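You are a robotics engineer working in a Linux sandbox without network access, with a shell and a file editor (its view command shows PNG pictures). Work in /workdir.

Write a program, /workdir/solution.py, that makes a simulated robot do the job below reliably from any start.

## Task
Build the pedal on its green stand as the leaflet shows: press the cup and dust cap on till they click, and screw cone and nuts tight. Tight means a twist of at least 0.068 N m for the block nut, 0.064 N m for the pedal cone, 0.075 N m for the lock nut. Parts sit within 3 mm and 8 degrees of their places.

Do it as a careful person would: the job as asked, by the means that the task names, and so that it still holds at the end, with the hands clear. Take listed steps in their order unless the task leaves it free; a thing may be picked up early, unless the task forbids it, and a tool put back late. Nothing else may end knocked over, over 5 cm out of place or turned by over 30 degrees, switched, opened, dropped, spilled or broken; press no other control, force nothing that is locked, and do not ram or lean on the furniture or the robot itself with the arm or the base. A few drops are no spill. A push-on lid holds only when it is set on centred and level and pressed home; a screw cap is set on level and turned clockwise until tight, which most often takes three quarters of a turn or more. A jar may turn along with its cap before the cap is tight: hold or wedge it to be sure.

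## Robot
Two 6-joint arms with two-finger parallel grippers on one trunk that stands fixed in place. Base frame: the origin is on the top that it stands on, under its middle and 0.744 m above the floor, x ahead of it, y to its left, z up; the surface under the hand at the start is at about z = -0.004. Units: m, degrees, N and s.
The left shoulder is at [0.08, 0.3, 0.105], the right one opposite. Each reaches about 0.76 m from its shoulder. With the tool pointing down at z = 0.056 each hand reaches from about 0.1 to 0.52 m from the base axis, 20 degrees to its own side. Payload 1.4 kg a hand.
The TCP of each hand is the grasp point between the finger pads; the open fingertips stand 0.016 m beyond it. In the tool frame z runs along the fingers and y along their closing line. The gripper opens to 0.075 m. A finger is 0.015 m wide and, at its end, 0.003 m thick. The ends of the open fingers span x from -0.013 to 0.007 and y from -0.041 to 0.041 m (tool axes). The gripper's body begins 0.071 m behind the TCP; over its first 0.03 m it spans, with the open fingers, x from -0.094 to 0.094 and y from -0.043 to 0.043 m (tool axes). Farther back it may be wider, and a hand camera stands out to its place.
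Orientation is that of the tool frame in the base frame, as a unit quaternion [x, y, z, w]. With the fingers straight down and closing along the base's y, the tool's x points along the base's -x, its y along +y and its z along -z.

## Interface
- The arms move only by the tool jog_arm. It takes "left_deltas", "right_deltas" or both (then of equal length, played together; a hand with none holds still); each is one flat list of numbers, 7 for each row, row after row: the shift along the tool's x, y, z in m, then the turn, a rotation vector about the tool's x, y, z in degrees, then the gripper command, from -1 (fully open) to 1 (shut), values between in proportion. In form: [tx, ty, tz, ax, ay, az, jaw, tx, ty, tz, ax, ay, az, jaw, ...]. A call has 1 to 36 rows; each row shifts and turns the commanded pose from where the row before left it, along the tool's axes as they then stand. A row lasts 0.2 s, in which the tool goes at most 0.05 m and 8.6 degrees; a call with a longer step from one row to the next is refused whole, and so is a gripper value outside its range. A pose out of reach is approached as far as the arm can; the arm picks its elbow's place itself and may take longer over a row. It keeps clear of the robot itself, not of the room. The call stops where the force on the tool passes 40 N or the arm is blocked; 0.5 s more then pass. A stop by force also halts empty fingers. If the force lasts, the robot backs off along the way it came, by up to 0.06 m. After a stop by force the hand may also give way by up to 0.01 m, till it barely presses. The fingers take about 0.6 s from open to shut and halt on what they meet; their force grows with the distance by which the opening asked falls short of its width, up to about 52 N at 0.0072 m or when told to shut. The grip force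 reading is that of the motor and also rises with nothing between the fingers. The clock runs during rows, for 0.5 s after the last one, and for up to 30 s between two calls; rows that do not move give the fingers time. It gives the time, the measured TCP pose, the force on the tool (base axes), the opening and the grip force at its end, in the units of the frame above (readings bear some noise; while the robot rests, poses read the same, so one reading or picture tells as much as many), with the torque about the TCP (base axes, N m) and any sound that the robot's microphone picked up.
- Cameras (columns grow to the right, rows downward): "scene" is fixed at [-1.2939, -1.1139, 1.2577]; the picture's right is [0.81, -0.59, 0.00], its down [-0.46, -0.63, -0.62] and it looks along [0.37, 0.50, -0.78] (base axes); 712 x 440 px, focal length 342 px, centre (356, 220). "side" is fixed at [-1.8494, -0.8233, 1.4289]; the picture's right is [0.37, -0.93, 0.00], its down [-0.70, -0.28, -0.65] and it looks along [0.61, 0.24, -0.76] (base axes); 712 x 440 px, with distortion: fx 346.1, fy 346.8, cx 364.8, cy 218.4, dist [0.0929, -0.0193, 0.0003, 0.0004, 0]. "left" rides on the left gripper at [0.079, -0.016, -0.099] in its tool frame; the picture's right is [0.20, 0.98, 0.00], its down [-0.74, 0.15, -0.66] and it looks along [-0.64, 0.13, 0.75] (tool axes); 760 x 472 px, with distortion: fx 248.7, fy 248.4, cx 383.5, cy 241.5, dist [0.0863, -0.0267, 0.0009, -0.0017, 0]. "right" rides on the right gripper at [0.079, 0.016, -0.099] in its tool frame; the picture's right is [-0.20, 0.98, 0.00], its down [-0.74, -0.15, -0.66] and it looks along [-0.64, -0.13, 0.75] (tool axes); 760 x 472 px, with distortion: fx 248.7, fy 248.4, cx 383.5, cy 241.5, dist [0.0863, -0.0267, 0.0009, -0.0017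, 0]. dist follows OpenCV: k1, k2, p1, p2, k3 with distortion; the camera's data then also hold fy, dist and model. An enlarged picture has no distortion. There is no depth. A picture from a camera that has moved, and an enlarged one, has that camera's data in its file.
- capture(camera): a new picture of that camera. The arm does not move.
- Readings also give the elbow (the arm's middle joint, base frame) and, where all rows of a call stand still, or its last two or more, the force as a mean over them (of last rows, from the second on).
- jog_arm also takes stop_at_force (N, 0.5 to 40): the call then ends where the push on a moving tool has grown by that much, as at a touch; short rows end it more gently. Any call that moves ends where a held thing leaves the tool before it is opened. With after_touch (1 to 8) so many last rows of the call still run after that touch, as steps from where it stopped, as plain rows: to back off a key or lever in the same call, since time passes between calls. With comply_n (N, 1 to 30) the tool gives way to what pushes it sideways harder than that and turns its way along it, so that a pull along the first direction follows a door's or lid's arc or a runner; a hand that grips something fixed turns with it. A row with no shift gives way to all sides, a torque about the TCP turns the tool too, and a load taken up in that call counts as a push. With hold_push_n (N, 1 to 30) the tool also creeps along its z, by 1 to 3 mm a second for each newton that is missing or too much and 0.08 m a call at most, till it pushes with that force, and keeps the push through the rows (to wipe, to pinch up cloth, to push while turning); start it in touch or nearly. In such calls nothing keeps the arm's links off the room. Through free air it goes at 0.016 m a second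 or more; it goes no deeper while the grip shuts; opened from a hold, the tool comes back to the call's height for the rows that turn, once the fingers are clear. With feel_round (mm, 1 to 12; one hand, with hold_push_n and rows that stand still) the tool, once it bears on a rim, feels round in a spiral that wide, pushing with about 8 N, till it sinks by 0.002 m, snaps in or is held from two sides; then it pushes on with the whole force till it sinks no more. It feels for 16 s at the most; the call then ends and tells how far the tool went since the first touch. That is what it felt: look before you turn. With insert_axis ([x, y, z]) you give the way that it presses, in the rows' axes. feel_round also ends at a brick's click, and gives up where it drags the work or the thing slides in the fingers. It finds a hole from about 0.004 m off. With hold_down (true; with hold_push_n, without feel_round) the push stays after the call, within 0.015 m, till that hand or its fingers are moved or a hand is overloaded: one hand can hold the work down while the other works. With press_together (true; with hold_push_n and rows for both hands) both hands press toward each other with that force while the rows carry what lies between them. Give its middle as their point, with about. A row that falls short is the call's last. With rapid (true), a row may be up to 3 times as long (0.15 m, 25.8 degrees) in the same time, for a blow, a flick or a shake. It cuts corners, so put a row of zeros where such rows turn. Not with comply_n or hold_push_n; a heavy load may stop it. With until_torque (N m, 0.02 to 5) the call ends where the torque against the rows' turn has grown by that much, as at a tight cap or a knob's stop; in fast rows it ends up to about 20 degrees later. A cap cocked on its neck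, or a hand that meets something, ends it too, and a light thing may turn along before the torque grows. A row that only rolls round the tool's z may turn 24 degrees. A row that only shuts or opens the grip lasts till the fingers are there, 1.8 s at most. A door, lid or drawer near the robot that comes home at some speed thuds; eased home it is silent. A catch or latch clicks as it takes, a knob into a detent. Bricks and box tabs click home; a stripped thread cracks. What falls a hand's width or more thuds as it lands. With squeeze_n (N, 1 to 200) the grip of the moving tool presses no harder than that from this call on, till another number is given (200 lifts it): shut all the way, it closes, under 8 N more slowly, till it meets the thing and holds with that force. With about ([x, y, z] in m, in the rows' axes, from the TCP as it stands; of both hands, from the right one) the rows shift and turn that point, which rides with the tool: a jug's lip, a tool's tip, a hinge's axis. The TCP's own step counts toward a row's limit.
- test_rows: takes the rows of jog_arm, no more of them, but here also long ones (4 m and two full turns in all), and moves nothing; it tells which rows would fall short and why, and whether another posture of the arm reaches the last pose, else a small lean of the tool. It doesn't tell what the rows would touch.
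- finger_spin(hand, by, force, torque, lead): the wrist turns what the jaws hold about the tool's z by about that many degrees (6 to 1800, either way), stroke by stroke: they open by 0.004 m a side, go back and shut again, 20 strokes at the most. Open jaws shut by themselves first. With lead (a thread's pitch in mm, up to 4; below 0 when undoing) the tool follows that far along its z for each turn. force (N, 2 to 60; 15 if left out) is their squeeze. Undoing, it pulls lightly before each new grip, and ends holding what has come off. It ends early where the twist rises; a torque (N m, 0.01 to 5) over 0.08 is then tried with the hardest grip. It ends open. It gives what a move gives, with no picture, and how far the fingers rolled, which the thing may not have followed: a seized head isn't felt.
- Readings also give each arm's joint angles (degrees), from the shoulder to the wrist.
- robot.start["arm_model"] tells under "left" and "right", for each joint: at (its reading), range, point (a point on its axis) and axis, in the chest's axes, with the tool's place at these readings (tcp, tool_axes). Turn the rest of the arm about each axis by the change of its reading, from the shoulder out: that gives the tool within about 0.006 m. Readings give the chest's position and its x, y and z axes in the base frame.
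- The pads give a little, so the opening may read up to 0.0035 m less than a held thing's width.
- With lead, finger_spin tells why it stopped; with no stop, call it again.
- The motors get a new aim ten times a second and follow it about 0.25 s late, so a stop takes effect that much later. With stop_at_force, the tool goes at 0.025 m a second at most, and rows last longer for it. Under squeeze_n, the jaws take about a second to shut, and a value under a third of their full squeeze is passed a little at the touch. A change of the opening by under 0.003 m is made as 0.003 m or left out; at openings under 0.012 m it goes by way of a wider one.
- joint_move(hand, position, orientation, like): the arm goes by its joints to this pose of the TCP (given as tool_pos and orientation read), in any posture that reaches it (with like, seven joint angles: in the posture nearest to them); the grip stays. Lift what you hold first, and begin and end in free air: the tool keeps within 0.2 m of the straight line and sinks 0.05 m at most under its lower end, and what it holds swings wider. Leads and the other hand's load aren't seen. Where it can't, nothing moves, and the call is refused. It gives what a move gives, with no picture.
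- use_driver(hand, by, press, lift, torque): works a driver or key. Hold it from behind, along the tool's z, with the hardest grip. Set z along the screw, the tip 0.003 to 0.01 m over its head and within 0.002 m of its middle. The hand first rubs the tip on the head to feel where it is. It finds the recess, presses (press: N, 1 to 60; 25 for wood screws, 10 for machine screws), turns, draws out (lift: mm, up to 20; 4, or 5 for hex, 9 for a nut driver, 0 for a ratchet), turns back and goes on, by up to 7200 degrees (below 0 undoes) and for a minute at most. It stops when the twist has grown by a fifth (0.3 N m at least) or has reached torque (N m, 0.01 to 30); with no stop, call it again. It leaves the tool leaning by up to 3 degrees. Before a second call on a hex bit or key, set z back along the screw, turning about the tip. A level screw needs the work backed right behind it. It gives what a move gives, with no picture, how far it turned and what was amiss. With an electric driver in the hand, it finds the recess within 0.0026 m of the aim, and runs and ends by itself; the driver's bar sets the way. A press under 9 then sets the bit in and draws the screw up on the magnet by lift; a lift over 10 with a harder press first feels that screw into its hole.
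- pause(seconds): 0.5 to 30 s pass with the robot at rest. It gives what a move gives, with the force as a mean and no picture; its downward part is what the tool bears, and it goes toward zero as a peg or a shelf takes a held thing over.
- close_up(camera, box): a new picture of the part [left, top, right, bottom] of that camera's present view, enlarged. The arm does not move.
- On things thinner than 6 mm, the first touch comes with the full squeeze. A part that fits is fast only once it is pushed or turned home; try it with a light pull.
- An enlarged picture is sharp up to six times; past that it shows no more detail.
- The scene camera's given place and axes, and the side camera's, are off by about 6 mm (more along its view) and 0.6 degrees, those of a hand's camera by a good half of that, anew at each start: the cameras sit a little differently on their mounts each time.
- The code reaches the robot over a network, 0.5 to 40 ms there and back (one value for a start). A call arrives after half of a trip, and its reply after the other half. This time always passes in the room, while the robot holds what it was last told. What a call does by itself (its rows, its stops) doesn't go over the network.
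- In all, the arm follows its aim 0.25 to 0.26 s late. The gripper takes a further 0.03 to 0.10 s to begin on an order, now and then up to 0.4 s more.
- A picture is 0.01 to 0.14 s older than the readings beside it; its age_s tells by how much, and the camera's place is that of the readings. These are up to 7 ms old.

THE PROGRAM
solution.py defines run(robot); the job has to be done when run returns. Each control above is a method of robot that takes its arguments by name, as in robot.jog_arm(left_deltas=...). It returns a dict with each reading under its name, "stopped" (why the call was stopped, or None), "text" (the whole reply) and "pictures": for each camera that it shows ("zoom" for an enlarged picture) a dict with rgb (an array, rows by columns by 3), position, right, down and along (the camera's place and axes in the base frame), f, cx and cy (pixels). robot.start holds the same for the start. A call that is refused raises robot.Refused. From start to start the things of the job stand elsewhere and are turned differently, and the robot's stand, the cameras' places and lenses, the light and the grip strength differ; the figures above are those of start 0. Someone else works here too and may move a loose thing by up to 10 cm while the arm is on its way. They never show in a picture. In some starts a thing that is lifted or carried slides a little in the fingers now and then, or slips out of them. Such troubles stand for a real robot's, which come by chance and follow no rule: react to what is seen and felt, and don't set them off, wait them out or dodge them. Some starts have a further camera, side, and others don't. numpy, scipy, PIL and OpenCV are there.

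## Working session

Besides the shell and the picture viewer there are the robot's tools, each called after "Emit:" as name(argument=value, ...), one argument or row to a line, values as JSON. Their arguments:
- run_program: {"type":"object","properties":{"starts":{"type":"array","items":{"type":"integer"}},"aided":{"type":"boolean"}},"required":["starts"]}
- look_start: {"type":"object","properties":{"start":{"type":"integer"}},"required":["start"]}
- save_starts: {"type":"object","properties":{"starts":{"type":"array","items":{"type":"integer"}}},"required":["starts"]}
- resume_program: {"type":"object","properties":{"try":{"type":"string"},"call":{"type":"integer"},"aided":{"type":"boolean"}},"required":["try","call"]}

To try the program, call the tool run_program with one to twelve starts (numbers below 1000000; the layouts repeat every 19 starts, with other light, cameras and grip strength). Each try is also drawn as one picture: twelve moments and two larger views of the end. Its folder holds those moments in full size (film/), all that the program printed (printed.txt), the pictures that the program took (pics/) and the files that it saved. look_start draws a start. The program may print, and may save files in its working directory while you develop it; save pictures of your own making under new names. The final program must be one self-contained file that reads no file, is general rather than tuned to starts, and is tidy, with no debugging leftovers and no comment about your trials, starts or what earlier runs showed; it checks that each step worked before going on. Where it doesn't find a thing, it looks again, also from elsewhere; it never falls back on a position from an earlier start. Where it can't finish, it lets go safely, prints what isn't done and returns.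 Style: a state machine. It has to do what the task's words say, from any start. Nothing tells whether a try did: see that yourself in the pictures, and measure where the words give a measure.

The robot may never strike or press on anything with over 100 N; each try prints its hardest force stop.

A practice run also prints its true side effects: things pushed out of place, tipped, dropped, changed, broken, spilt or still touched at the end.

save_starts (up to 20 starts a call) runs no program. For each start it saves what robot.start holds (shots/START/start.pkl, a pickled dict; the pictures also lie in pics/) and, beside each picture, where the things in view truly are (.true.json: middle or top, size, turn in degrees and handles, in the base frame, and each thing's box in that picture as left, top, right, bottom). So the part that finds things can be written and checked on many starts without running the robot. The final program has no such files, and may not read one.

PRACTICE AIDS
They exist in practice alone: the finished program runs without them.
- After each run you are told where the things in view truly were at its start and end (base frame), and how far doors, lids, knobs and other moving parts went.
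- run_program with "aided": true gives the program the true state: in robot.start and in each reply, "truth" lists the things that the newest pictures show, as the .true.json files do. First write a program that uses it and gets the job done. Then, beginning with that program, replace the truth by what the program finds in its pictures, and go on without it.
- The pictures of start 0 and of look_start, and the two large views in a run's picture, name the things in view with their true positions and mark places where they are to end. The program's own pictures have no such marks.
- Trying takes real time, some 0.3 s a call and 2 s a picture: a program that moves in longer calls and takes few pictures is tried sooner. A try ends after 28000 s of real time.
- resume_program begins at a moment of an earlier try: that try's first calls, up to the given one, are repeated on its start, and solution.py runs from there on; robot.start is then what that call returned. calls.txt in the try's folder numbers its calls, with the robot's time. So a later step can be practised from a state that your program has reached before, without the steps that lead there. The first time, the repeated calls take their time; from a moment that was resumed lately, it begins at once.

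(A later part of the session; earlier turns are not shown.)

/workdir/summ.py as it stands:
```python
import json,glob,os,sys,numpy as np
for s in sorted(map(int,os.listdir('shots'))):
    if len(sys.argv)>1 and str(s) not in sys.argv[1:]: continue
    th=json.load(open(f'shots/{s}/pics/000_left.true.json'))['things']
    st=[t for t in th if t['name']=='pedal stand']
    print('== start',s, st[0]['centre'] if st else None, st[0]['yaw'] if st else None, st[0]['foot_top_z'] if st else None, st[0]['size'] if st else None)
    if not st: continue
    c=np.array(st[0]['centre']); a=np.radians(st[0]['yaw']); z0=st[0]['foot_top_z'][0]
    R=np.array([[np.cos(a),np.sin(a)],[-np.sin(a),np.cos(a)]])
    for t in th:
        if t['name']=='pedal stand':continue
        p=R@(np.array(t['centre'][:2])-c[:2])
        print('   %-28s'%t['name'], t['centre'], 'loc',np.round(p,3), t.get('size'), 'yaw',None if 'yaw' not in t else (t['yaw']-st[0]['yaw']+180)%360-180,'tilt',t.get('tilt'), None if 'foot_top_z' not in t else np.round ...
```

```bash
cd /workdir; python3 summ.py 8 10 11 14 15 16 18 19 | grep -E "==|tread|cup|dust|leaflet|lock|washer" | cut -c1-150 | sed 's/  */ /g'; python3 summ.py | awk '{print $1,$2}' | sort | uniq -c
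```

```text
== start 8 [0.469, 0.069, 0.088] -168.0 [0.005, 0.17] [0.11, 0.08, 0.165]
 tread block [0.649, 0.104, 0.045] loc [-0.183 0.003] [0.024, 0.024, 0.08] yaw 12.0 tilt 0 [0. 0.08]
 tread block [0.778, 0.184, 0.005] loc [-0.326 -0.048] [0.024, 0.024, 0.08] yaw -106.0 tilt 90 [-0.012 0.012]
 copper washer [0.353, 0.085, 0.015] loc [ 0.11 -0.04] [0.016, 0.015, 0.002] yaw 0.0 tilt 0 [0.009 0.011]
 block nut [0.689, 0.189, 0.015] loc [-0.24 -0.072] [0.01, 0.012, 0.007] yaw 0.0 tilt 0 [0.006 0.013]
 pedal cup [0.372, -0.003, 0.016] loc [0.11 0.05] [0.026, 0.026, 0.014] yaw 0.0 tilt 0 [0.004 0.018]
 dust cap [0.182, -0.046, 0.006] loc [0.305 0.053] [0.026, 0.026, 0.026] yaw 61.0 tilt 0 [-0.012 0.014]
 rubber-block footpedal board [0.469, 0.069, 0.006] loc [0. 0.] [0.56, 0.22, 0.026] yaw 0.0 tilt 0 [-0.012 0.014]
 leaflet [0.572, -0.158, 0.126] loc [-0.054 0.243] [0.42, 0.193, 0.265] yaw -1.0 tilt 0 [-0.012 0.254]
== start 10 [0.346, 0.094, 0.087] -123.0 [0.004, 0.169] [0.11, 0.08, 0.165]
 tread block [0.369, 0.296, 0.044] loc [-0.182 -0.091] [0.024, 0.024, 0.08] yaw -64.0 tilt 0 [0. 0.08]
 tread block [0.55, 0.216, 0.044] loc [-0.213 0.105] [0.024, 0.024, 0.08] yaw 122.0 tilt 0 [0. 0.08]
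 block nut [0.459, 0.307, 0.014] loc [-0.24 -0.021] [0.01, 0.012, 0.007] yaw 0.0 tilt 0 [0.006 0.013]
 block nut [0.417, 0.334, 0.014] loc [-0.24 -0.071] [0.01, 0.012, 0.007] yaw 0.0 tilt 0 [0.006 0.013]
 pedal cup [0.314, -0.006, 0.011] loc [0.101 0.028] [0.026, 0.026, 0.014] yaw 129.0 tilt 0 [0. 0.014]
 dust cap [0.218, -0.112, 0.017] loc [0.242 0.005] [0.026, 0.026, 0.026] yaw 67.0 tilt 0 [0. 0.026]
 rubber-block footpedal board [0.346, 0.094, 0.005] loc [0. 0.] [0.56, 0.22, 0.026] yaw 0.0 tilt 0 [-0.012 0.014]
 leaflet [0.529, -0.1, 0.125] loc [0.063 0.259] [0.42, 0.193, 0.265] yaw -1.0 tilt 0 [-0.012 0.253]
== start 11 [0.337, 0.033, 0.087] -95.0 [0.004, 0.169] [0.11, 0.08, 0.165]
 tread block [0.259, 0.052, 0.044] loc [-0.012 -0.079] [0.024, 0.024, 0.08] yaw 65.0 tilt 0 [0. 0.08]
 tread block [0.386, 0.343, 0.032] loc [-0.313 0.022] [0.024, 0.024, 0.08] yaw -109.0 tilt 0 [-0.012 0.068]
 block nut [0.336, 0.273, 0.014] loc [-0.239 -0.022] [0.01, 0.012, 0.007] yaw 0.0 tilt 0 [0.006 0.013]
 pedal cup [0.425, -0.027, 0.011] loc [0.052 0.093] [0.026, 0.026, 0.014] yaw -84.0 tilt 0 [0. 0.014]
 dust cap [0.431, -0.294, 0.005] loc [0.318 0.122] [0.026, 0.026, 0.026] yaw 140.0 tilt 180 [-0.012 0.014]
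 rubber-block footpedal board [0.337, 0.033, 0.005] loc [0. 0.] [0.56, 0.22, 0.026] yaw 0.0 tilt 0 [-0.012 0.014]
 leaflet [0.621, -0.036, 0.125] loc [0.044 0.289] [0.42, 0.193, 0.265] yaw 2.0 tilt 0 [-0.012 0.253]
== start 14 [0.357, 0.117, 0.092] -143.0 [0.009, 0.174] [0.11, 0.08, 0.165]
 tread block [0.269, 0.153, 0.049] loc [ 0.049 -0.082] [0.024, 0.024, 0.08] yaw -54.0 tilt 0 [0. 0.08]
 tread block [0.633, 0.121, 0.011] loc [-0.223 0.163] [0.024, 0.024, 0.08] yaw 173.0 tilt 90 [-0.012 0.016]
 block nut [0.537, 0.277, 0.019] loc [-0.24 -0.019] [0.01, 0.012, 0.007] yaw 0.0 tilt 0 [0.006 0.013]
 block nut [0.507, 0.317, 0.019] loc [-0.24 -0.069] [0.01, 0.012, 0.007] yaw 0.0 tilt 0 [0.006 0.013]
 rubber-block footpedal board [0.357, 0.117, 0.01] loc [0. 0.] [0.56, 0.22, 0.026] yaw 0.0 tilt 0 [-0.012 0.014]
 leaflet [0.519, -0.096, 0.13] loc [-0.001 0.268] [0.42, 0.193, 0.265] yaw 2.0 tilt 0 [-0.012 0.254]
== start 15 [0.308, 0.115, 0.09] -125.0 [0.008, 0.173] [0.11, 0.08, 0.165]
 tread block [0.454, 0.154, 0.048] loc [-0.116 0.097] [0.024, 0.024, 0.08] yaw -163.0 tilt 0 [0. 0.08]
 tread block [0.333, 0.37, 0.036] loc [-0.223 -0.126] [0.024, 0.024, 0.08] yaw -162.0 tilt 0 [-0.012 0.068]
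 block nut [0.43, 0.323, 0.017] loc [-0.24 -0.019] [0.01, 0.012, 0.007] yaw 0.0 tilt 0 [0.006 0.013]
 block nut [0.389, 0.351, 0.017] loc [-0.24 -0.069] [0.01, 0.012, 0.007] yaw 0.0 tilt 0 [0.006 0.013]
 pedal cup [0.427, 0.042, 0.002] loc [-0.008 0.139] [0.026, 0.026, 0.014] yaw 165.0 tilt 180 [-0.012 0.001]
 dust cap [0.262, -0.205, 0.008] loc [0.289 0.146] [0.026, 0.026, 0.026] yaw -167.0 tilt 90 [-0.016 0.017]
 rubber-block footpedal board [0.308, 0.115, 0.008] loc [0. 0.] [0.56, 0.22, 0.026] yaw 0.0 tilt 0 [-0.012 0.013]
 leaflet [0.507, -0.062, 0.128] loc [0.031 0.265] [0.42, 0.193, 0.265] yaw -4.0 tilt 0 [-0.012 0.253]
== start 16 [0.368, 0.017, 0.086] -101.0 [0.003, 0.168] [0.11, 0.08, 0.165]
 tread block [0.285, -0.039, 0.043] loc [ 0.071 -0.071] [0.024, 0.024, 0.08] yaw -149.0 tilt 0 [0. 0.08]
 tread block [0.413, 0.324, 0.031] loc [-0.31 -0.014] [0.024, 0.024, 0.08] yaw 35.0 tilt 0 [-0.012 0.068]
 block nut [0.395, 0.256, 0.013] loc [-0.24 -0.019] [0.01, 0.012, 0.007] yaw 0.0 tilt 0 [0.006 0.013]
 block nut [0.345, 0.266, 0.013] loc [-0.24 -0.07] [0.01, 0.012, 0.007] yaw 0.0 tilt 0 [0.006 0.013]
 pedal cup [0.438, -0.03, 0.01] loc [0.033 0.078] [0.026, 0.026, 0.014] yaw -120.0 tilt 0 [0. 0.014]
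 dust cap [0.253, -0.273, 0.004] loc [ 0.307 -0.058] [0.026, 0.026, 0.026] yaw -136.0 tilt 0 [-0.012 0.014]
 leaflet [0.596, -0.128, 0.124] loc [0.099 0.251] [0.42, 0.193, 0.265] yaw 7.0 tilt 0 [-0.012 0.253]
 rubber-block footpedal board [0.368, 0.017, 0.004] loc [0. 0.] [0.56, 0.22, 0.026] yaw 0.0 tilt 0 [-0.012 0.014]
== start 18 [0.359, 0.0, 0.085] -98.0 [0.003, 0.168] [0.11, 0.08, 0.165]
 tread block [0.272, 0.01, 0.043] loc [ 0.002 -0.088] [0.024, 0.024, 0.08] yaw 113.0 tilt 0 [0. 0.08]
 tread block [0.384, 0.322, 0.031] loc [-0.322 -0.02 ] [0.024, 0.024, 0.08] yaw -39.0 tilt 0 [-0.012 0.068]
 block nut [0.374, 0.24, 0.012] loc [-0.24 -0.019] [0.01, 0.012, 0.007] yaw 0.0 tilt 0 [0.006 0.013]
 block nut [0.325, 0.248, 0.012] loc [-0.241 -0.068] [0.01, 0.012, 0.007] yaw 0.0 tilt 0 [0.006 0.013]
 pedal cup [0.432, -0.06, 0.01] loc [0.049 0.081] [0.026, 0.026, 0.014] yaw 2.0 tilt 0 [0. 0.014]
 dust cap [0.331, -0.225, 0.016] loc [0.227 0.004] [0.026, 0.026, 0.026] yaw 149.0 tilt 0 [0. 0.026]
 rubber-block footpedal board [0.359, 0.0, 0.004] loc [0. 0.] [0.56, 0.22, 0.026] yaw 0.0 tilt 0 [-0.012 0.014]
 leaflet [0.621, -0.013, 0.124] loc [-0.024 0.261] [0.42, 0.193, 0.265] yaw -10.0 tilt 0 [-0.012 0.253]
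== start 19 [0.364, 0.106, 0.088] -131.0 [0.005, 0.17] [0.11, 0.08, 0.165]
 tread block [0.503, 0.237, 0.045] loc [-0.19 0.019] [0.024, 0.024, 0.08] yaw 77.0 tilt 0 [0. 0.08]
 tread block [0.622, 0.206, 0.033] loc [-0.245 0.129] [0.024, 0.024, 0.08] yaw -13.0 tilt 0 [-0.012 0.068]
 block nut [0.507, 0.3, 0.015] loc [-0.24 -0.019] [0.01, 0.012, 0.007] yaw 0.0 tilt 0 [0.006 0.013]
 block nut [0.469, 0.333, 0.015] loc [-0.24 -0.07] [0.01, 0.012, 0.007] yaw 0.0 tilt 0 [0.006 0.013]
 pedal cup [0.409, 0.052, 0.012] loc [0.011 0.069] [0.026, 0.026, 0.014] yaw 130.0 tilt 0 [0. 0.014]
 dust cap [0.212, -0.184, 0.006] loc [0.319 0.076] [0.026, 0.026, 0.026] yaw 128.0 tilt 90 [-0.013 0.016]
 rubber-block footpedal board [0.364, 0.106, 0.006] loc [0. 0.] [0.56, 0.22, 0.026] yaw 0.0 tilt 0 [-0.012 0.014]
 leaflet [0.522, -0.121, 0.126] loc [0.068 0.268] [0.42, 0.193, 0.265] yaw 2.0 tilt 0 [-0.012 0.254]
     15 == start
     11 ball cage
     27 block nut
     15 chrome barrel
      1 copper washer
     13 dust cap
     14 end plate
     14 green work
      1 leaflet [0.507,
      1 leaflet [0.519,
      1 leaflet [0.522,
      1 leaflet [0.525,
      1 leaflet [0.529,
      1 leaflet [0.531,
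      1 leaflet [0.54,
      1 leaflet [0.546,
      1 leaflet [0.556,
      1 leaflet [0.572,
      1 leaflet [0.574,
      1 leaflet [0.596,
      2 leaflet [0.621,
      1 leaflet [0.635,
      5 nose spring
     10 pedal cone
     14 pedal cup
      1 reflector bracket
     15 rubber-block footpedal
      2 saddle spring
      1 saddle top
      4 sprung saddle
     30 tread block
```

```bash
cd /workdir; python3 -c "
from PIL import Image
ims=[Image.open(f'shots/{s}/pics/000_{c}.png') for s in (4,6) for c in ('left','right')]
W=Image.new('RGB',(1520,944))
for i,m in enumerate(ims): W.paste(m,((1-i%2)*760,(i//2)*472))
W.save('pics/m.png')
"
```

```text
(no output)
```

View /workdir/pics/m.png

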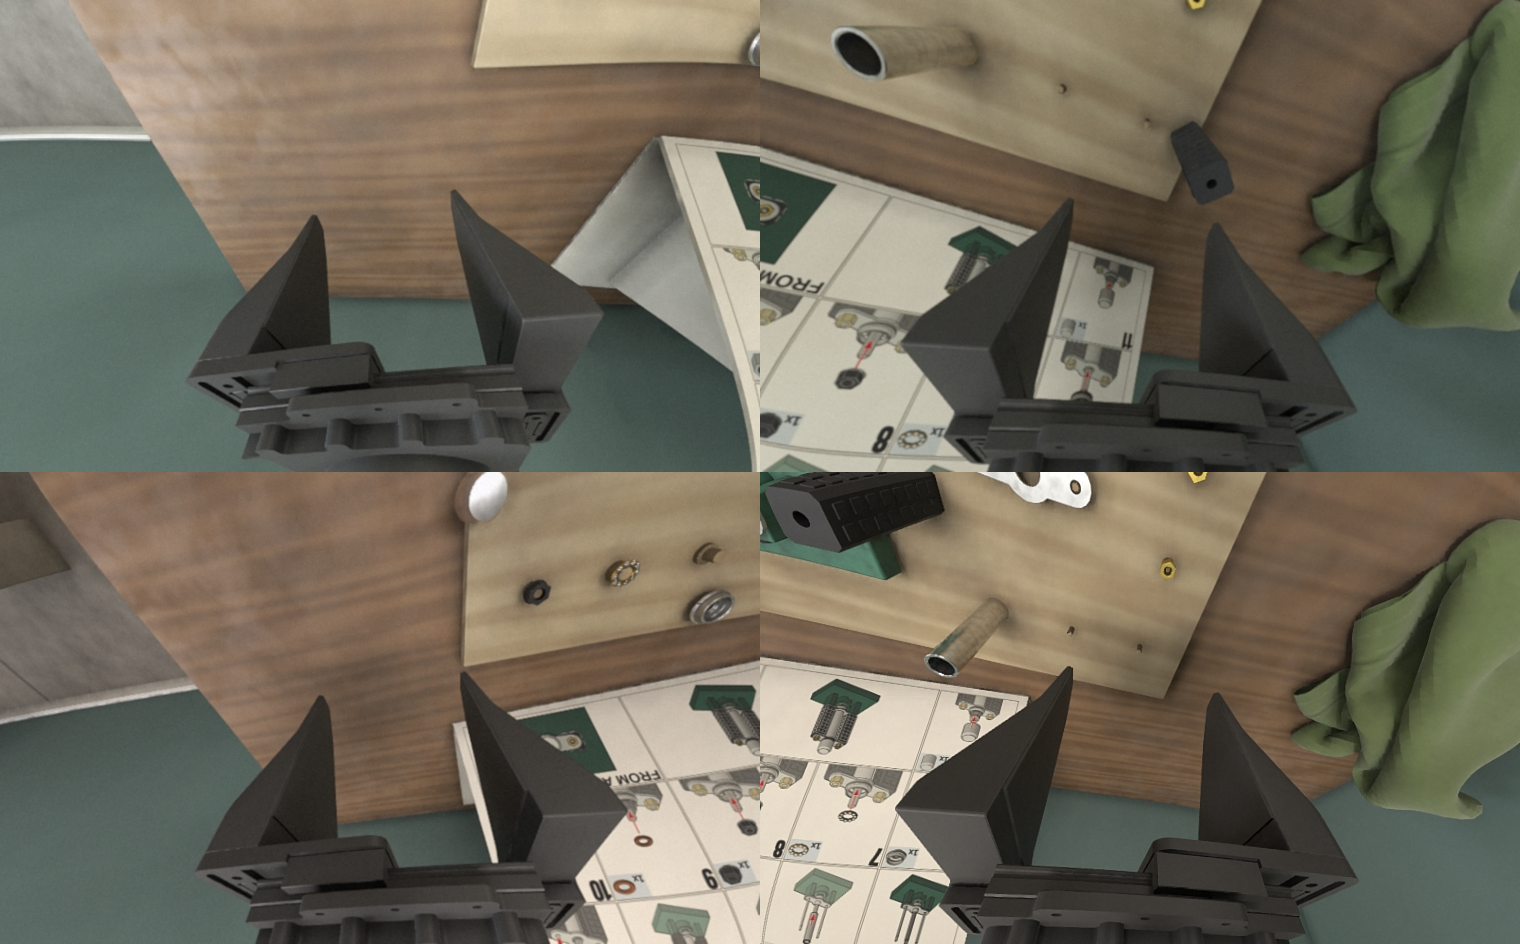

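```bash
mkdir -p /workdir/dev; cd /workdir; cat > dev/kin.py <<'E'
import numpy as np
from scipy.spatial.transform import Rotation as Rot

def rotm(axis, deg):
    return Rot.from_rotvec(np.asarray(axis, float) * np.radians(deg)).as_matrix()

class Model:
    IDX = [0, 1, 3, 4, 5, 6]
    def __init__(self, start, hand):
        m = start['arm_model'][hand]
        chest = np.array(start['chest position'], float)
        self.q0 = np.array(m['at'], float)[self.IDX]
        self.lim = np.array(m['range'], float)[self.IDX]
        self.pt = np.array(m['point'], float)[self.IDX] + chest
        ax = np.array(m['axis'], float)[self.IDX]
        self.ax = ax / np.linalg.norm(ax, axis=1)[:, None]
        self.tcp = np.array(m['tcp'], float) + chest
        self.R0 = Rot.from_matrix(np.array(m['tool_axes'], float).T).as_matrix()
    def fk(self, q, jac=False):
        R = np.eye(3); t = np.zeros(3); axes = []; pts = []
        Rs = Rot.from_rotvec(self.ax * np.radians(q - self.q0)[:, None]).as_matrix()
        for i in range(6):
            axes.append(R @ self.ax[i]); pts.append(R @ self.pt[i] + t)
            t = R @ (self.pt[i] - Rs[i] @ self.pt[i]) + t
            R = R @ Rs[i]
        p = R @ self.tcp + t
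        if not jac: return p, R @ self.R0
        axes = np.array(axes); pts = np.array(pts)
        return p, R @ self.R0, np.vstack([np.cross(axes, p - pts).T, axes.T])
    def ik(self, p, R, q=None, clip=False):
        q = (self.q0 if q is None else q).copy()
        for _ in range(60):
            pp, RR, J = self.fk(q, True)
            e = np.r_[p - pp, 0.3 * Rot.from_matrix(R @ RR.T).as_rotvec()]
            if np.linalg.norm(e) < 1e-5: break
            J[3:] *= 0.3
            d = np.degrees(np.linalg.solve(J.T @ J + 1e-5 * np.eye(6), J.T @ e))
            q += d * min(1, 20 / np.abs(d).max())
        margin = min((q - self.lim[:, 0]).min(), (self.lim[:, 1] - q).min())
        return q, (margin if np.linalg.norm(e) < 1e-3 else -99)

def toolR(az, tilt, roll=0):
    """fingers lean by tilt from straight down toward azimuth az; roll about the fingers"""
    base = np.array([[-1, 0, 0], [0, 1, 0], [0, 0, -1.0]])
    return rotm([0, 0, 1], az) @ rotm([0, 1, 0], -tilt) @ base @ rotm([0, 0, 1], roll)
E
cat > dev/reach.py <<'E'
import pickle,sys
from kin import *
d=pickle.load(open('../shots/0/start.pkl','rb'))
M=Model(d,'left')
print(M.fk(M.q0), Rot.from_quat(d['left_orientation']).as_matrix())
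for r in (0.25,0.3,0.35,0.4,0.45,0.5,0.55):
    row=[]
    for z in (0.12,0.14,0.16,0.18,0.2,0.22,0.25):
        for tilt in range(0,91):
            q,m=M.ik(np.array([0.06+r,0.3,z]),toolR(0,tilt))
            if m>0: break
        row.append(tilt)
    print(r,row)
for roll in (0,45,90,115):
  row=[]
  for r in (0.25,0.3,0.35,0.4,0.45,0.5):
    for z in np.arange(0.25,-0.02,-0.002):
        q,m=M.ik(np.array([0.06+r,0.3,z]),toolR(0,0,roll))
        if m>0: break
    row.append(round(z,3))
  print(roll,row)
E
cd dev; python3 reach.py
```

```text
(array([0.3974, 0.2931, 0.1202]), array([[-0.99997278, -0.00419299, -0.00607062],
       [-0.00410667,  0.99989127, -0.01416242],
       [ 0.00612935, -0.01413711, -0.99988128]])) [[-0.99996    -0.00405572 -0.00797145]
 [-0.00394373  0.99989401 -0.01401503]
 [ 0.00802745 -0.01398304 -0.99987001]]
0.25 [0, 0, 0, 1, 6, 11, 18]
0.3 [0, 0, 0, 3, 7, 12, 18]
0.35 [0, 0, 3, 7, 11, 15, 20]
0.4 [2, 5, 8, 12, 15, 19, 24]
0.45 [9, 12, 15, 18, 21, 25, 30]
0.5 [18, 21, 24, 27, 30, 33, 38]
0.55 [29, 31, 34, 36, 39, 42, 47]
0 [np.float64(0.178), np.float64(0.168), np.float64(0.146), np.float64(0.11), np.float64(0.05), np.float64(-0.018)]
45 [np.float64(0.178), np.float64(0.17), np.float64(0.152), np.float64(0.12), np.float64(0.068), np.float64(-0.018)]
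90 [np.float64(0.178), np.float64(0.176), np.float64(0.164), np.float64(0.142), np.float64(0.104), np.float64(0.036)]
115 [np.float64(0.178), np.float64(0.178), np.float64(0.17), np.float64(0.152), np.float64(0.12), np.float64(0.066)]
```

```bash
cd /workdir; cat > dev/look1.py <<'E'
from PIL import Image
def quat(R): return [float(v) for v in Rot.from_matrix(R).as_quat()]
def proj(pic,p):
    d=np.asarray(p)-pic['position']; z=d@pic['along']
    return np.array([pic['cx']+pic['f']*(d@pic['right'])/z, pic['cy']+pic['f']*(d@pic['down'])/z])
def run(robot):
    print([a for a in dir(robot) if not a.startswith('_')])
    def jm(h,p,R):
        try:
            r=robot.joint_move(hand=h,position=[float(v) for v in p],orientation=quat(R))
            print(r['text']); print(list(r.keys()), list(r['pictures']))
        except robot.Refused as e: print('refused',e)
    def zoom(cam,pic,p,half,name):
        u,v=proj(pic,p)
        box=[int(max(0,u-half*1.6)),int(max(0,v-half)),int(min(760,u+half*1.6)),int(min(472,v+half))]
        try:
            r=robot.close_up(camera=cam,box=box)
        except robot.Refused as e:
            print('refused',e); return
        z=r['pictures']['zoom']; print(name,box,{k:(v if k!='rgb' else v.shape) for k,v in z.items()})
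        Image.fromarray(z['rgb'][::-1,::-1] if cam in('left','right') else z['rgb']).save(name+'.png')
    S=np.array([0.372,0.06,0.09])
    zoom('scene',robot.start['pictures']['scene'],S,36,'z_scene')
    jm('right',[0.42,-0.08,0.33],toolR(5,40))
    r=robot.capture(camera='right'); print(r['text']); pic=r['pictures']['right']
    Image.fromarray(pic['rgb'][::-1,::-1]).save('leaf_all.png')
    for i,(dy,z,x) in enumerate([(0.1,0.19,0.66),(-0.1,0.19,0.66),(0.1,0.08,0.59),(-0.1,0.08,0.59)]):
        zoom('right',pic,[x,-0.035+dy,z],70,'leaf%d'%i)
    jm('right',[0.28,-0.15,0.16],toolR(10,5))
    r=robot.capture(camera='right'); pic=r['pictures']['right']; print(r['truth'])
    Image.fromarray(pic['rgb'][::-1,::-1]).save('r_all.png')
    zoom('right',pic,[0.32,-0.11,0.015],70,'r1')
    zoom('right',pic,[0.41,-0.11,0.015],60,'r2')
    jm('left',[0.27,0.10,0.22],toolR(-15,40))
    r=robot.capture(camera='left'); pic=r['pictures']['left']; print(r['truth'])
    Image.fromarray(pic['rgb'][::-1,::-1]).save('l_all.png')
    zoom('left',pic,S,120,'l1')
    r=robot.jog_arm(left_deltas=[0,0,-0.01,0,0,0,-1]); print(r['text'],list(r.keys()),list(r['pictures']))
    r=robot.test_rows(left_deltas=[0,0,0.6,0,0,0,-1]); print(r)
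E
cat dev/kin.py dev/look1.py > solution.py
```

```text
(no output)
```

Emit:
run_program(
  starts=[6],
  aided=true,
)

```text
start 6: the program ran to its end; ended at 6 s after 16 calls; force stops 0; side effects: none; picture: runs/002_start6/film.png
truly, at the start (base frame, m): chrome barrel middle [0.431, 0.17, 0.046], turned -95.0 degrees; tread block middle [0.362, 0.144, 0.046], turned -4.0 degrees; tread block middle [0.223, 0.311, 0.008], turned -94.0 degrees; end plate middle [0.339, 0.213, 0.016], turned -95.0 degrees; ball cage middle [0.408, -0.114, 0.016], turned -95.0 degrees; block nut middle [0.371, 0.3, 0.015], turned -95.0 degrees; block nut middle [0.322, 0.304, 0.015], turned -95.0 degrees; pedal cup middle [0.456, -0.037, 0.013], turned 5.0 degrees; pedal cone middle [0.403, -0.174, 0.015], turned -95.0 degrees; dust cap middle [0.335, -0.215, 0.019], turned 175.0 degrees; pedal stand middle [0.372, 0.06, 0.088], turned -95.0 degrees; rubber-block footpedal board middle [0.372, 0.06, 0.007], turned -95.0 degrees; green work shorts middle [0.439, 0.572, 0.027], its own corners (two of the hem, then the upper outer ends) [[0.453, 0.617, -0.005], [0.324, 0.618, -0.005], [0.316, 0.514, -0.001], [0.462, 0.477, -0.004]], the middle of its top edge [0.362, 0.558, -0.005], 18% lying open; leaflet middle [0.635, -0.035, 0.126], turned -90.0 degrees
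truly, at the end (base frame, m): chrome barrel middle [0.431, 0.17, 0.046], turned -95.0 degrees; tread block middle [0.362, 0.144, 0.046], turned -4.0 degrees; tread block middle [0.223, 0.311, 0.008], turned -94.0 degrees; end plate middle [0.339, 0.213, 0.016], turned -95.0 degrees; ball cage middle [0.408, -0.114, 0.016], turned -95.0 degrees; copper washer middle [0.323, -0.047, 0.016], turned -95.0 degrees; block nut middle [0.371, 0.3, 0.015], turned -95.0 degrees; block nut middle [0.322, 0.304, 0.015], turned -95.0 degrees; pedal cup middle [0.456, -0.037, 0.013], turned 5.0 degrees; pedal cone middle [0.403, -0.174, 0.015], turned -95.0 degrees; lock nut middle [0.319, -0.107, 0.015], turned -95.0 degrees; dust cap middle [0.335, -0.215, 0.019], turned 175.0 degrees; pedal stand middle [0.372, 0.06, 0.088], turned -95.0 degrees; rubber-block footpedal board middle [0.372, 0.06, 0.007], turned -95.0 degrees; leaflet middle [0.635, -0.035, 0.126], turned -90.0 degrees
m here; it does with the tool turned by [-8.0, -29.0, 0.0] degrees about the base axes)', 'left hand would fall short': 'row 1 (row 1: the arm is stretched; short by 0.011 m and 0.0 degrees; no clear posture reaches the last pose from here; it does with the tool turned by [-8.0, -29.0, 0.0] degrees about the base axes)', 'truth': [{'name': 'chrome barrel', 'centre': [0.431, 0.17, 0.046], 'size': [0.018, 0.018, 0.08], 'yaw': -95.0, 'tilt': 0, 'foot_top_z': [0.006, 0.086]}, {'name': 'tread block', 'centre': [0.362, 0.144, 0.046], 'size': [0.024, 0.024, 0.08], 'yaw': -4.0, 'tilt': 0, 'foot_top_z': [0.006, 0.086]}, {'name': 'tread block', 'centre': [0.223, 0.311, 0.008], 'size': [0.024, 0.024, 0.08], 'yaw': -94.0, 'tilt': 90, 'foot_top_z': [-0.009, 0.025]}, {'name': 'end plate', 'centre': [0.339, 0.213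, 0.016], 'size': [0.07, 0.028, 0.002], 'yaw': -95.0, 'tilt': 0, 'foot_top_z': [0.015, 0.017]}, {'name': 'ball cage', 'centre': [0.408, -0.114, 0.016], 'size': [0.018, 0.017, 0.004], 'yaw': -95.0, 'tilt': 0, 'foot_top_z': [0.014, 0.018]}, {'name': 'copper washer', 'centre': [0.323, -0.047, 0.016], 'size': [0.016, 0.015, 0.002], 'yaw': -95.0, 'tilt': 0, 'foot_top_z': [0.015, 0.017]}, {'name': 'block nut', 'centre': [0.371, 0.3, 0.015], 'size': [0.01, 0.012, 0.007], 'yaw': -95.0, 'tilt': 0, 'foot_top_z': [0.012, 0.019]}, {'name': 'block nut', 'centre': [0.322, 0.304, 0.015], 'size': [0.01, 0.012, 0.007], 'yaw': -95.0, 'tilt': 0, 'foot_top_z': [0.012, 0.019]}, {'name': 'pedal cup', 'centre': [0.456, -0.037, 0.013], 'size': [0.026, 0.026, 0.014], 'yaw': 5.0, 'tilt': 0, 'foot_top_z': [0.006, 0.02]}, {'name': 'pedal cone', 'centre': [0.403, -0.174, 0.015], 'size': [0.017, 0.016, 0.009], 'yaw': -95.0, 'tilt': 0, 'foot_top_z': [0.011, 0.02]}, {'name': 'lock nut', 'centre': [0.319, -0.107, 0.015], 'size': [0.012, 0.014, 0.006], 'yaw': -95.0, 'tilt': 0, 'foot_top_z': [0.012, 0.018]}, {'name': 'dust cap', 'centre': [0.335, -0.215, 0.019], 'size': [0.026, 0.026, 0.026], 'yaw': 175.0, 'tilt': 0, 'foot_top_z': [0.006, 0.032]}, {'name': 'pedal stand', 'centre': [0.372, 0.06, 0.088], 'size': [0.11, 0.08, 0.165], 'yaw': -95.0, 'tilt': 0, 'foot_top_z': [0.006, 0.171]}, {'name': 'rubber-block footpedal board', 'centre': [0.372, 0.06, 0.007], 'size': [0.56, 0.22, 0.026], 'yaw': -95.0, 'tilt': 0, 'foot_top_z': [-0.006, 0.019]}, {'name': 'leaflet', 'centre': [0.635, -0.035, 0.126], 'size': [0.42, 0.193, 0.265], 'yaw': -90.0, 'tilt': 0, 'foot_top_z': [-0.006, 0.259]}], 'pictures': {}}
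```

```bash
cd /workdir/runs/002_start6; ls . pics film; cut -c1-420 printed.txt | grep -v -E "^(chest|left_elbow|right_elbow)" | head -120; cat calls.txt | cut -c1-200
```

```text
.:
calls.txt
film
film.png
l1.png
l_all.png
leaf1.png
leaf2.png
leaf3.png
leaf_all.png
pics
printed.txt
r1.png
r2.png
r_all.png
solution.py
z_scene.png

film:
00_0s.png
01_0s.png
02_0s.png
03_6s.png
04_6s.png
05_6s.png
06_6s.png
07_6s.png
08_6s.png
09_6s.png
10_6s.png
11_6s.png

pics:
000_left.json
000_left.png
000_right.json
000_right.png
000_scene.json
000_scene.png
000_side.json
000_side.png
001_zoom.json
001_zoom.png
003_right.json
003_right.png
004_zoom.json
004_zoom.png
005_zoom.json
005_zoom.png
006_zoom.json
006_zoom.png
008_right.json
008_right.png
009_zoom.json
009_zoom.png
010_zoom.json
010_zoom.png
012_left.json
012_left.png
013_zoom.json
013_zoom.png
['Refused', 'start']
z_scene [92, 185, 207, 257] {'position': array([-0.7324, -0.0122,  1.5165]), 'right': array([-0.6683, -0.7439,  0.    ]), 'down': array([-0.6527,  0.5864, -0.4797]), 'along': array([ 0.3569, -0.3206, -0.8774]), 'f': 2581.8, 'cx': 1617.9, 'cy': 213.9, 'age_s': 0.063, 'rgb': (440, 712, 3)}
refused it found no way there; nothing moved
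taken
refused 778 is not a number from 0 to 760
leaf1 [503, 401, 727, 472] {'position': array([ 0.3208, -0.277 ,  0.2261]), 'right': array([0.2064, 0.9784, 0.0078]), 'down': array([ 0.7468, -0.1627,  0.6447]), 'along': array([ 0.6321, -0.1273, -0.7644]), 'f': 871.0, 'cx': -396.6, 'cy': -412.9, 'age_s': 0.025, 'rgb': (473, 760, 3)}
leaf2 [677, 224, 760, 364] {'position': array([ 0.3208, -0.277 ,  0.2261]), 'right': array([0.2064, 0.9784, 0.0078]), 'down': array([ 0.7468, -0.1627,  0.6447]), 'along': array([ 0.6321, -0.1273, -0.7644]), 'f': 884.2, 'cx': -734.9, 'cy': 60.2, 'age_s': 0.022, 'rgb': (473, 760, 3)}
leaf3 [453, 250, 677, 390] {'position': array([ 0.3208, -0.277 ,  0.2261]), 'right': array([0.2064, 0.9784, 0.0078]), 'down': array([ 0.7468, -0.1627,  0.6447]), 'along': array([ 0.6321, -0.1273, -0.7644]), 'f': 861.9, 'cx': -216.8, 'cy': -27.0, 'age_s': 0.042, 'rgb': (473, 760, 3)}
clock: 2.4
left_tool_pos: [0.3987, 0.2938, 0.1254]
left_orientation: [-0.002, 1.0, -0.007, 0.004]
left_wrist_force: [0.1, -0.2, 0.2]
left_ft_torque: [0.0, 0.0, -0.01]
left_gripper_width: 0.075
left_grip_force: 0.1
left_joint angles: [0.6, 24.6, 0.0, 74.4, 80.6, 89.2, 0.9]
right_tool_pos: [0.2825, -0.1488, 0.1627]
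right_orientation: [-0.106, 0.993, 0.014, 0.042]
right_wrist_force: [3.2, 1.3, 2.5]
right_ft_torque: [0.04, -0.02, 0.09]
right_gripper_width: 0.075
right_grip_force: 0.0
right_joint angles: [31.5, 4.2, 0.0, 91.0, 79.7, 90.6, 19.3]
['stopped', 'text', 'clock', 'left_tool_pos', 'left_orientation', 'left_wrist_force', 'left_ft_torque', 'left_gripper_width', 'left_grip_force', 'left_joint angles', 'left_elbow', 'right_tool_pos', 'right_orientation', 'right_wrist_force', 'right_ft_torque', 'right_gripper_width', 'right_grip_force', 'right_joint angles', 'right_elbow', 'chest position', 'chest axes', 'truth', 'pictures'] []
[{'name': 'chrome barrel', 'centre': [0.431, 0.17, 0.046], 'size': [0.018, 0.018, 0.08], 'yaw': -95.0, 'tilt': 0, 'foot_top_z': [0.006, 0.086]}, {'name': 'tread block', 'centre': [0.362, 0.144, 0.046], 'size': [0.024, 0.024, 0.08], 'yaw': -4.0, 'tilt': 0, 'foot_top_z': [0.006, 0.086]}, {'name': 'tread block', 'centre': [0.223, 0.311, 0.008], 'size': [0.024, 0.024, 0.08], 'yaw': -94.0, 'tilt': 90, 'foot_top_z': [-0.00
r1 [302, 90, 526, 230] {'position': array([ 0.1933, -0.1482,  0.2545]), 'right': array([0.0139, 0.9995, 0.0285]), 'down': array([ 0.6981, -0.03  ,  0.7154]), 'along': array([ 0.7159,  0.0099, -0.6981]), 'f': 858.8, 'cx': 278.4, 'cy': 511.0, 'age_s': 0.026, 'rgb': (473, 760, 3)}
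r2 [311, 164, 503, 284] {'position': array([ 0.1935, -0.1479,  0.2545]), 'right': array([0.0186, 0.9995, 0.0273]), 'down': array([ 0.6971, -0.0325,  0.7162]), 'along': array([ 0.7167,  0.0057, -0.6974]), 'f': 984.3, 'cx': 289.4, 'cy': 304.7, 'age_s': 0.043, 'rgb': (473, 760, 3)}
clock: 4.4
left_tool_pos: [0.2675, 0.1008, 0.2176]
left_orientation: [0.146, 0.935, -0.045, 0.321]
left_wrist_force: [2.8, -2.2, 4.6]
left_ft_torque: [0.07, 0.1, -0.1]
left_gripper_width: 0.075
left_grip_force: 0.0
left_joint angles: [51.5, -15.3, 0.0, 100.9, 61.7, 110.3, 27.7]
right_tool_pos: [0.2814, -0.1488, 0.1616]
right_orientation: [-0.092, 0.995, 0.008, 0.042]
right_wrist_force: [4.7, 1.5, 2.9]
right_ft_torque: [0.0, 0.03, 0.08]
right_gripper_width: 0.075
right_grip_force: 0.0
right_joint angles: [31.8, 4.1, 0.0, 91.4, 79.7, 91.3, 21.2]
['stopped', 'text', 'clock', 'left_tool_pos', 'left_orientation', 'left_wrist_force', 'left_ft_torque', 'left_gripper_width', 'left_grip_force', 'left_joint angles', 'left_elbow', 'right_tool_pos', 'right_orientation', 'right_wrist_force', 'right_ft_torque', 'right_gripper_width', 'right_grip_force', 'right_joint angles', 'right_elbow', 'chest position', 'chest axes', 'truth', 'pictures'] []
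[{'name': 'chrome barrel', 'centre': [0.431, 0.17, 0.046], 'size': [0.018, 0.018, 0.08], 'yaw': -95.0, 'tilt': 0, 'foot_top_z': [0.006, 0.086]}, {'name': 'tread block', 'centre': [0.362, 0.144, 0.046], 'size': [0.024, 0.024, 0.08], 'yaw': -4.0, 'tilt': 0, 'foot_top_z': [0.006, 0.086]}, {'name': 'tread block', 'centre': [0.223, 0.311, 0.008], 'size': [0.024, 0.024, 0.08], 'yaw': -94.0, 'tilt': 90, 'foot_top_z': [-0.00
l1 [179, 13, 563, 253] {'position': array([0.1456, 0.1203, 0.2423]), 'right': array([ 0.1167,  0.9872, -0.1089]), 'down': array([0.2105, 0.0825, 0.9741]), 'along': array([ 0.9706, -0.1366, -0.1982]), 'f': 511.6, 'cx': 401.9, 'cy': 448.9, 'age_s': 0.025, 'rgb': (473, 760, 3)}
clock: 5.6
left_tool_pos: [0.2653, 0.0996, 0.219]
left_orientation: [0.129, 0.933, -0.045, 0.332]
left_wrist_force: [1.0, 0.5, -5.2]
left_ft_torque: [-0.13, 0.03, -0.1]
left_gripper_width: 0.075
left_grip_force: 0.0
left_joint angles: [53.0, -15.9, 0.0, 101.4, 61.6, 112.6, 30.5]
right_tool_pos: [0.2814, -0.1488, 0.1616]
right_orientation: [-0.092, 0.995, 0.008, 0.042]
right_wrist_force: [3.9, 2.1, 3.4]
right_ft_torque: [0.02, 0.06, 0.05]
right_gripper_width: 0.075
right_grip_force: 0.0
right_joint angles: [31.8, 4.1, 0.0, 91.4, 79.7, 91.3, 21.2]
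left joints allow a turn about the tool's z of: [160.0, -90.0]
{'stopped': None, 'text': 'left hand would fall short: row 1 (row 1: the arm is stretched; short by 0.011 m and 0.0 degrees; no clear posture reaches the last pose from here; it does with the tool turned by [-8.0, -29.0, 0.0] degrees about the base axes)', 'left hand would fall short': 'row 1 (row 1: the arm is stretched; short by 0.011 m and 0.0 degrees; no clear posture reaches the last pose from here; it does with
1 0.1 s close_up
2 0.3 s capture
3 0.6 s close_up
4 0.8 s close_up
5 1.0 s close_up
6 2.4 s joint_move
7 2.4 s capture
8 2.6 s close_up
9 2.9 s close_up
10 4.4 s joint_move
11 4.5 s capture
12 4.7 s close_up
13 5.6 s jog_arm
14 5.6 s test_rows
```

View /workdir/runs/002_start6/leaf_all.png

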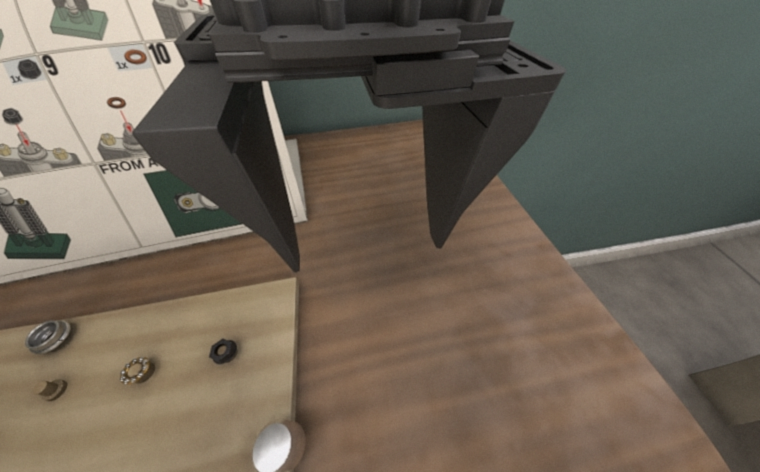

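```bash
cd /workdir; cat > dev/mont.py <<'E'
import sys
from PIL import Image
# mont.py out cols scale files...
out,cols,sc=sys.argv[1],int(sys.argv[2]),float(sys.argv[3]); fs=sys.argv[4:]
ims=[]
for f in fs:
    flip=f.startswith('~'); m=Image.open(f.lstrip('~')).convert('RGB')
    if flip: m=m.rotate(180)
    ims.append(m.resize((int(m.width*sc),int(m.height*sc)),Image.LANCZOS) if sc!=1 else m)
w=max(m.width for m in ims); h=max(m.height for m in ims)
W=Image.new('RGB',(w*min(cols,len(ims)),h*((len(ims)+cols-1)//cols)))
for i,m in enumerate(ims): W.paste(m,((i%cols)*w,(i//cols)*h))
W.save(out)
E
cd runs/002_start6; python3 ../../dev/mont.py ../../pics/m.png 2 1 l_all.png l1.png r1.png z_scene.png
```

```text
(no output)
```

View /workdir/pics/m.png

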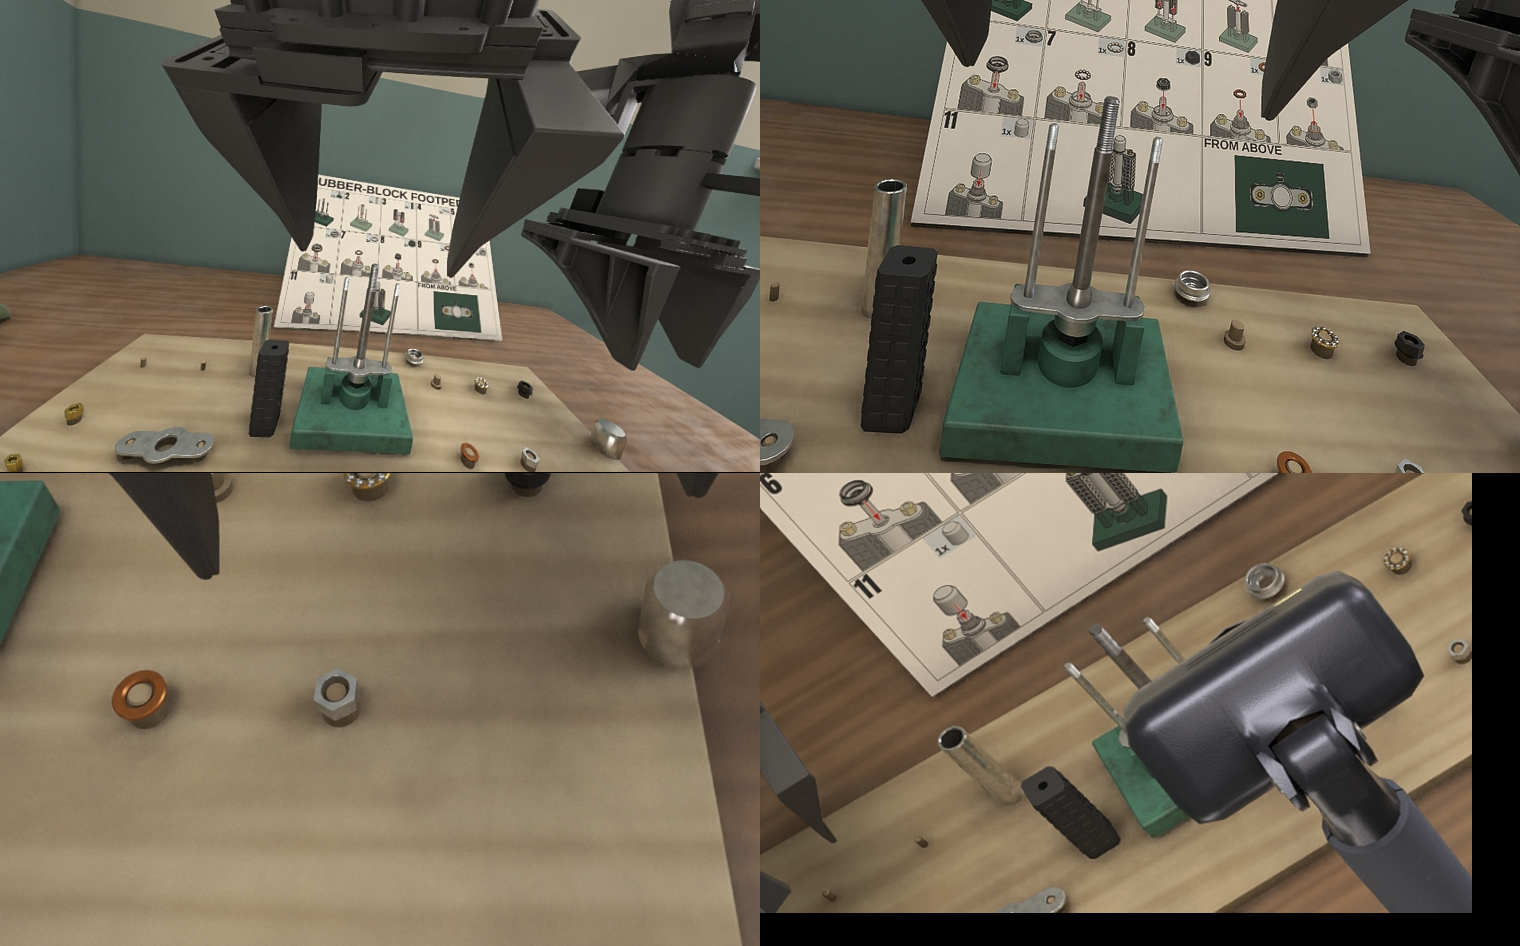

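```bash
cd /workdir; cat > dev/look1.py <<'E'
from PIL import Image
import time
def quat(R): return [float(v) for v in Rot.from_matrix(R).as_quat()]
def proj(pic,p):
    d=np.asarray(p)-pic['position']; z=d@pic['along']
    return np.array([pic['cx']+pic['f']*(d@pic['right'])/z, pic['cy']+pic['f']*(d@pic['down'])/z])
def run(robot):
    def jm(h,p,R):
        try:
            r=robot.joint_move(hand=h,position=[float(v) for v in p],orientation=quat(R))
        except robot.Refused as e: print('refused',e)
    def zb(cam,box,name):
        t=time.time()
        r=robot.close_up(camera=cam,box=box)
        z=r['pictures']['zoom']; print(name,box,z['f'],z['cx'],z['cy'],z['rgb'].shape,time.time()-t)
        Image.fromarray(z['rgb'][::-1,::-1] if cam in('left','right') else z['rgb']).save(name+'.png')
    def zf(cam,u,v,half,name):
        u=760-u; v=472-v
        zb(cam,[int(max(0,u-half*1.6)),int(max(0,v-half)),int(min(760,u+half*1.6)),int(min(472,v+half))],name)
    jm('left',[0.27,0.10,0.22],toolR(-15,40))
    robot.pause(seconds=0.5)
    zf('left',372,285,40,'a1')
    zf('left',360,380,45,'a2')
    zf('left',465,372,45,'a3')
    zf('left',140,432,40,'a4')
    jm('left',[0.33,0.10,0.30],toolR(-20,55))
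    jm('left',[0.42,0.05,0.33],toolR(-20,55))
    robot.pause(seconds=0.5)
    r=robot.capture(camera='left'); pic=r['pictures']['left']
    Image.fromarray(pic['rgb'][::-1,::-1]).save('l_all.png')
    for i,(dy,z,x) in enumerate([(0.08,0.195,0.67),(-0.08,0.195,0.67),(0.08,0.08,0.59),(-0.08,0.08,0.59)]):
        u,v=proj(pic,[x,-0.035+dy,z]); zf('left',760-u,472-v,48,'leaf%d'%i)
E
cat dev/kin.py dev/look1.py > solution.py
```

```text
(no output)
```

Emit:
run_program(
  starts=[6],
  aided=true,
)

```text
start 6: the program ran to its end; ended at 7 s after 14 calls; force stops 0; side effects: none; picture: runs/003_start6/film.png
truly, at the start (base frame, m): chrome barrel middle [0.431, 0.17, 0.046], turned -95.0 degrees; tread block middle [0.362, 0.144, 0.046], turned -4.0 degrees; tread block middle [0.223, 0.311, 0.008], turned -94.0 degrees; end plate middle [0.339, 0.213, 0.016], turned -95.0 degrees; ball cage middle [0.408, -0.114, 0.016], turned -95.0 degrees; block nut middle [0.371, 0.3, 0.015], turned -95.0 degrees; block nut middle [0.322, 0.304, 0.015], turned -95.0 degrees; pedal cup middle [0.456, -0.037, 0.013], turned 5.0 degrees; pedal cone middle [0.403, -0.174, 0.015], turned -95.0 degrees; dust cap middle [0.335, -0.215, 0.019], turned 175.0 degrees; pedal stand middle [0.372, 0.06, 0.088], turned -95.0 degrees; rubber-block footpedal board middle [0.372, 0.06, 0.007], turned -95.0 degrees; green work shorts middle [0.439, 0.572, 0.027], its own corners (two of the hem, then the upper outer ends) [[0.453, 0.617, -0.005], [0.324, 0.618, -0.005], [0.316, 0.514, -0.001], [0.462, 0.477, -0.004]], the middle of its top edge [0.362, 0.558, -0.005], 18% lying open; leaflet middle [0.635, -0.035, 0.126], turned -90.0 degrees
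truly, at the end (base frame, m): chrome barrel middle [0.431, 0.17, 0.046], turned -95.0 degrees; tread block middle [0.362, 0.144, 0.046], turned -4.0 degrees; tread block middle [0.223, 0.311, 0.008], turned -94.0 degrees; end plate middle [0.339, 0.213, 0.016], turned -95.0 degrees; ball cage middle [0.408, -0.114, 0.016], turned -95.0 degrees; pedal cup middle [0.456, -0.037, 0.013], turned 5.0 degrees; pedal cone middle [0.403, -0.174, 0.015], turned -95.0 degrees; dust cap middle [0.335, -0.215, 0.019], turned 175.0 degrees; pedal stand middle [0.372, 0.06, 0.088], turned -95.0 degrees; leaflet middle [0.635, -0.035, 0.126], turned -90.0 degrees; rubber-block footpedal board middle [0.372, 0.06, 0.007], turned -95.0 degrees
a1 [324, 147, 452, 227] 1484.1 353.0 558.7 (473, 760, 3) 0.7050156593322754
a2 [328, 47, 472, 137] 1337.5 293.0 1016.2 (473, 760, 3) 0.5644896030426025
a3 [223, 55, 367, 145] 1349.7 841.0 977.7 (473, 760, 3) 0.5723481178283691
a4 [556, 0, 684, 80] 1522.6 -992.5 1404.7 (473, 760, 3) 0.7633345127105713
leaf0 [358, 86, 512, 182] 1250.0 127.3 763.6 (473, 760, 3) 0.554541826248169
leaf1 [256, 76, 410, 172] 1255.9 626.6 813.8 (473, 760, 3) 0.5791451930999756
leaf2 [378, 0, 531, 47] 1297.7 26.2 1319.5 (473, 760, 3) 0.6555087566375732
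leaf3 [243, 0, 397, 48] 1292.3 691.1 1311.7 (473, 760, 3) 0.6019580364227295
```

```bash
cd /workdir/runs/003_start6; python3 ../../dev/mont.py ../../pics/m.png 2 1 leaf0.png leaf1.png leaf2.png leaf3.png;  python3 ../../dev/mont.py ../../pics/m2.png 2 1 a1.png a2.png a3.png a4.png
```

```text
(no output)
```

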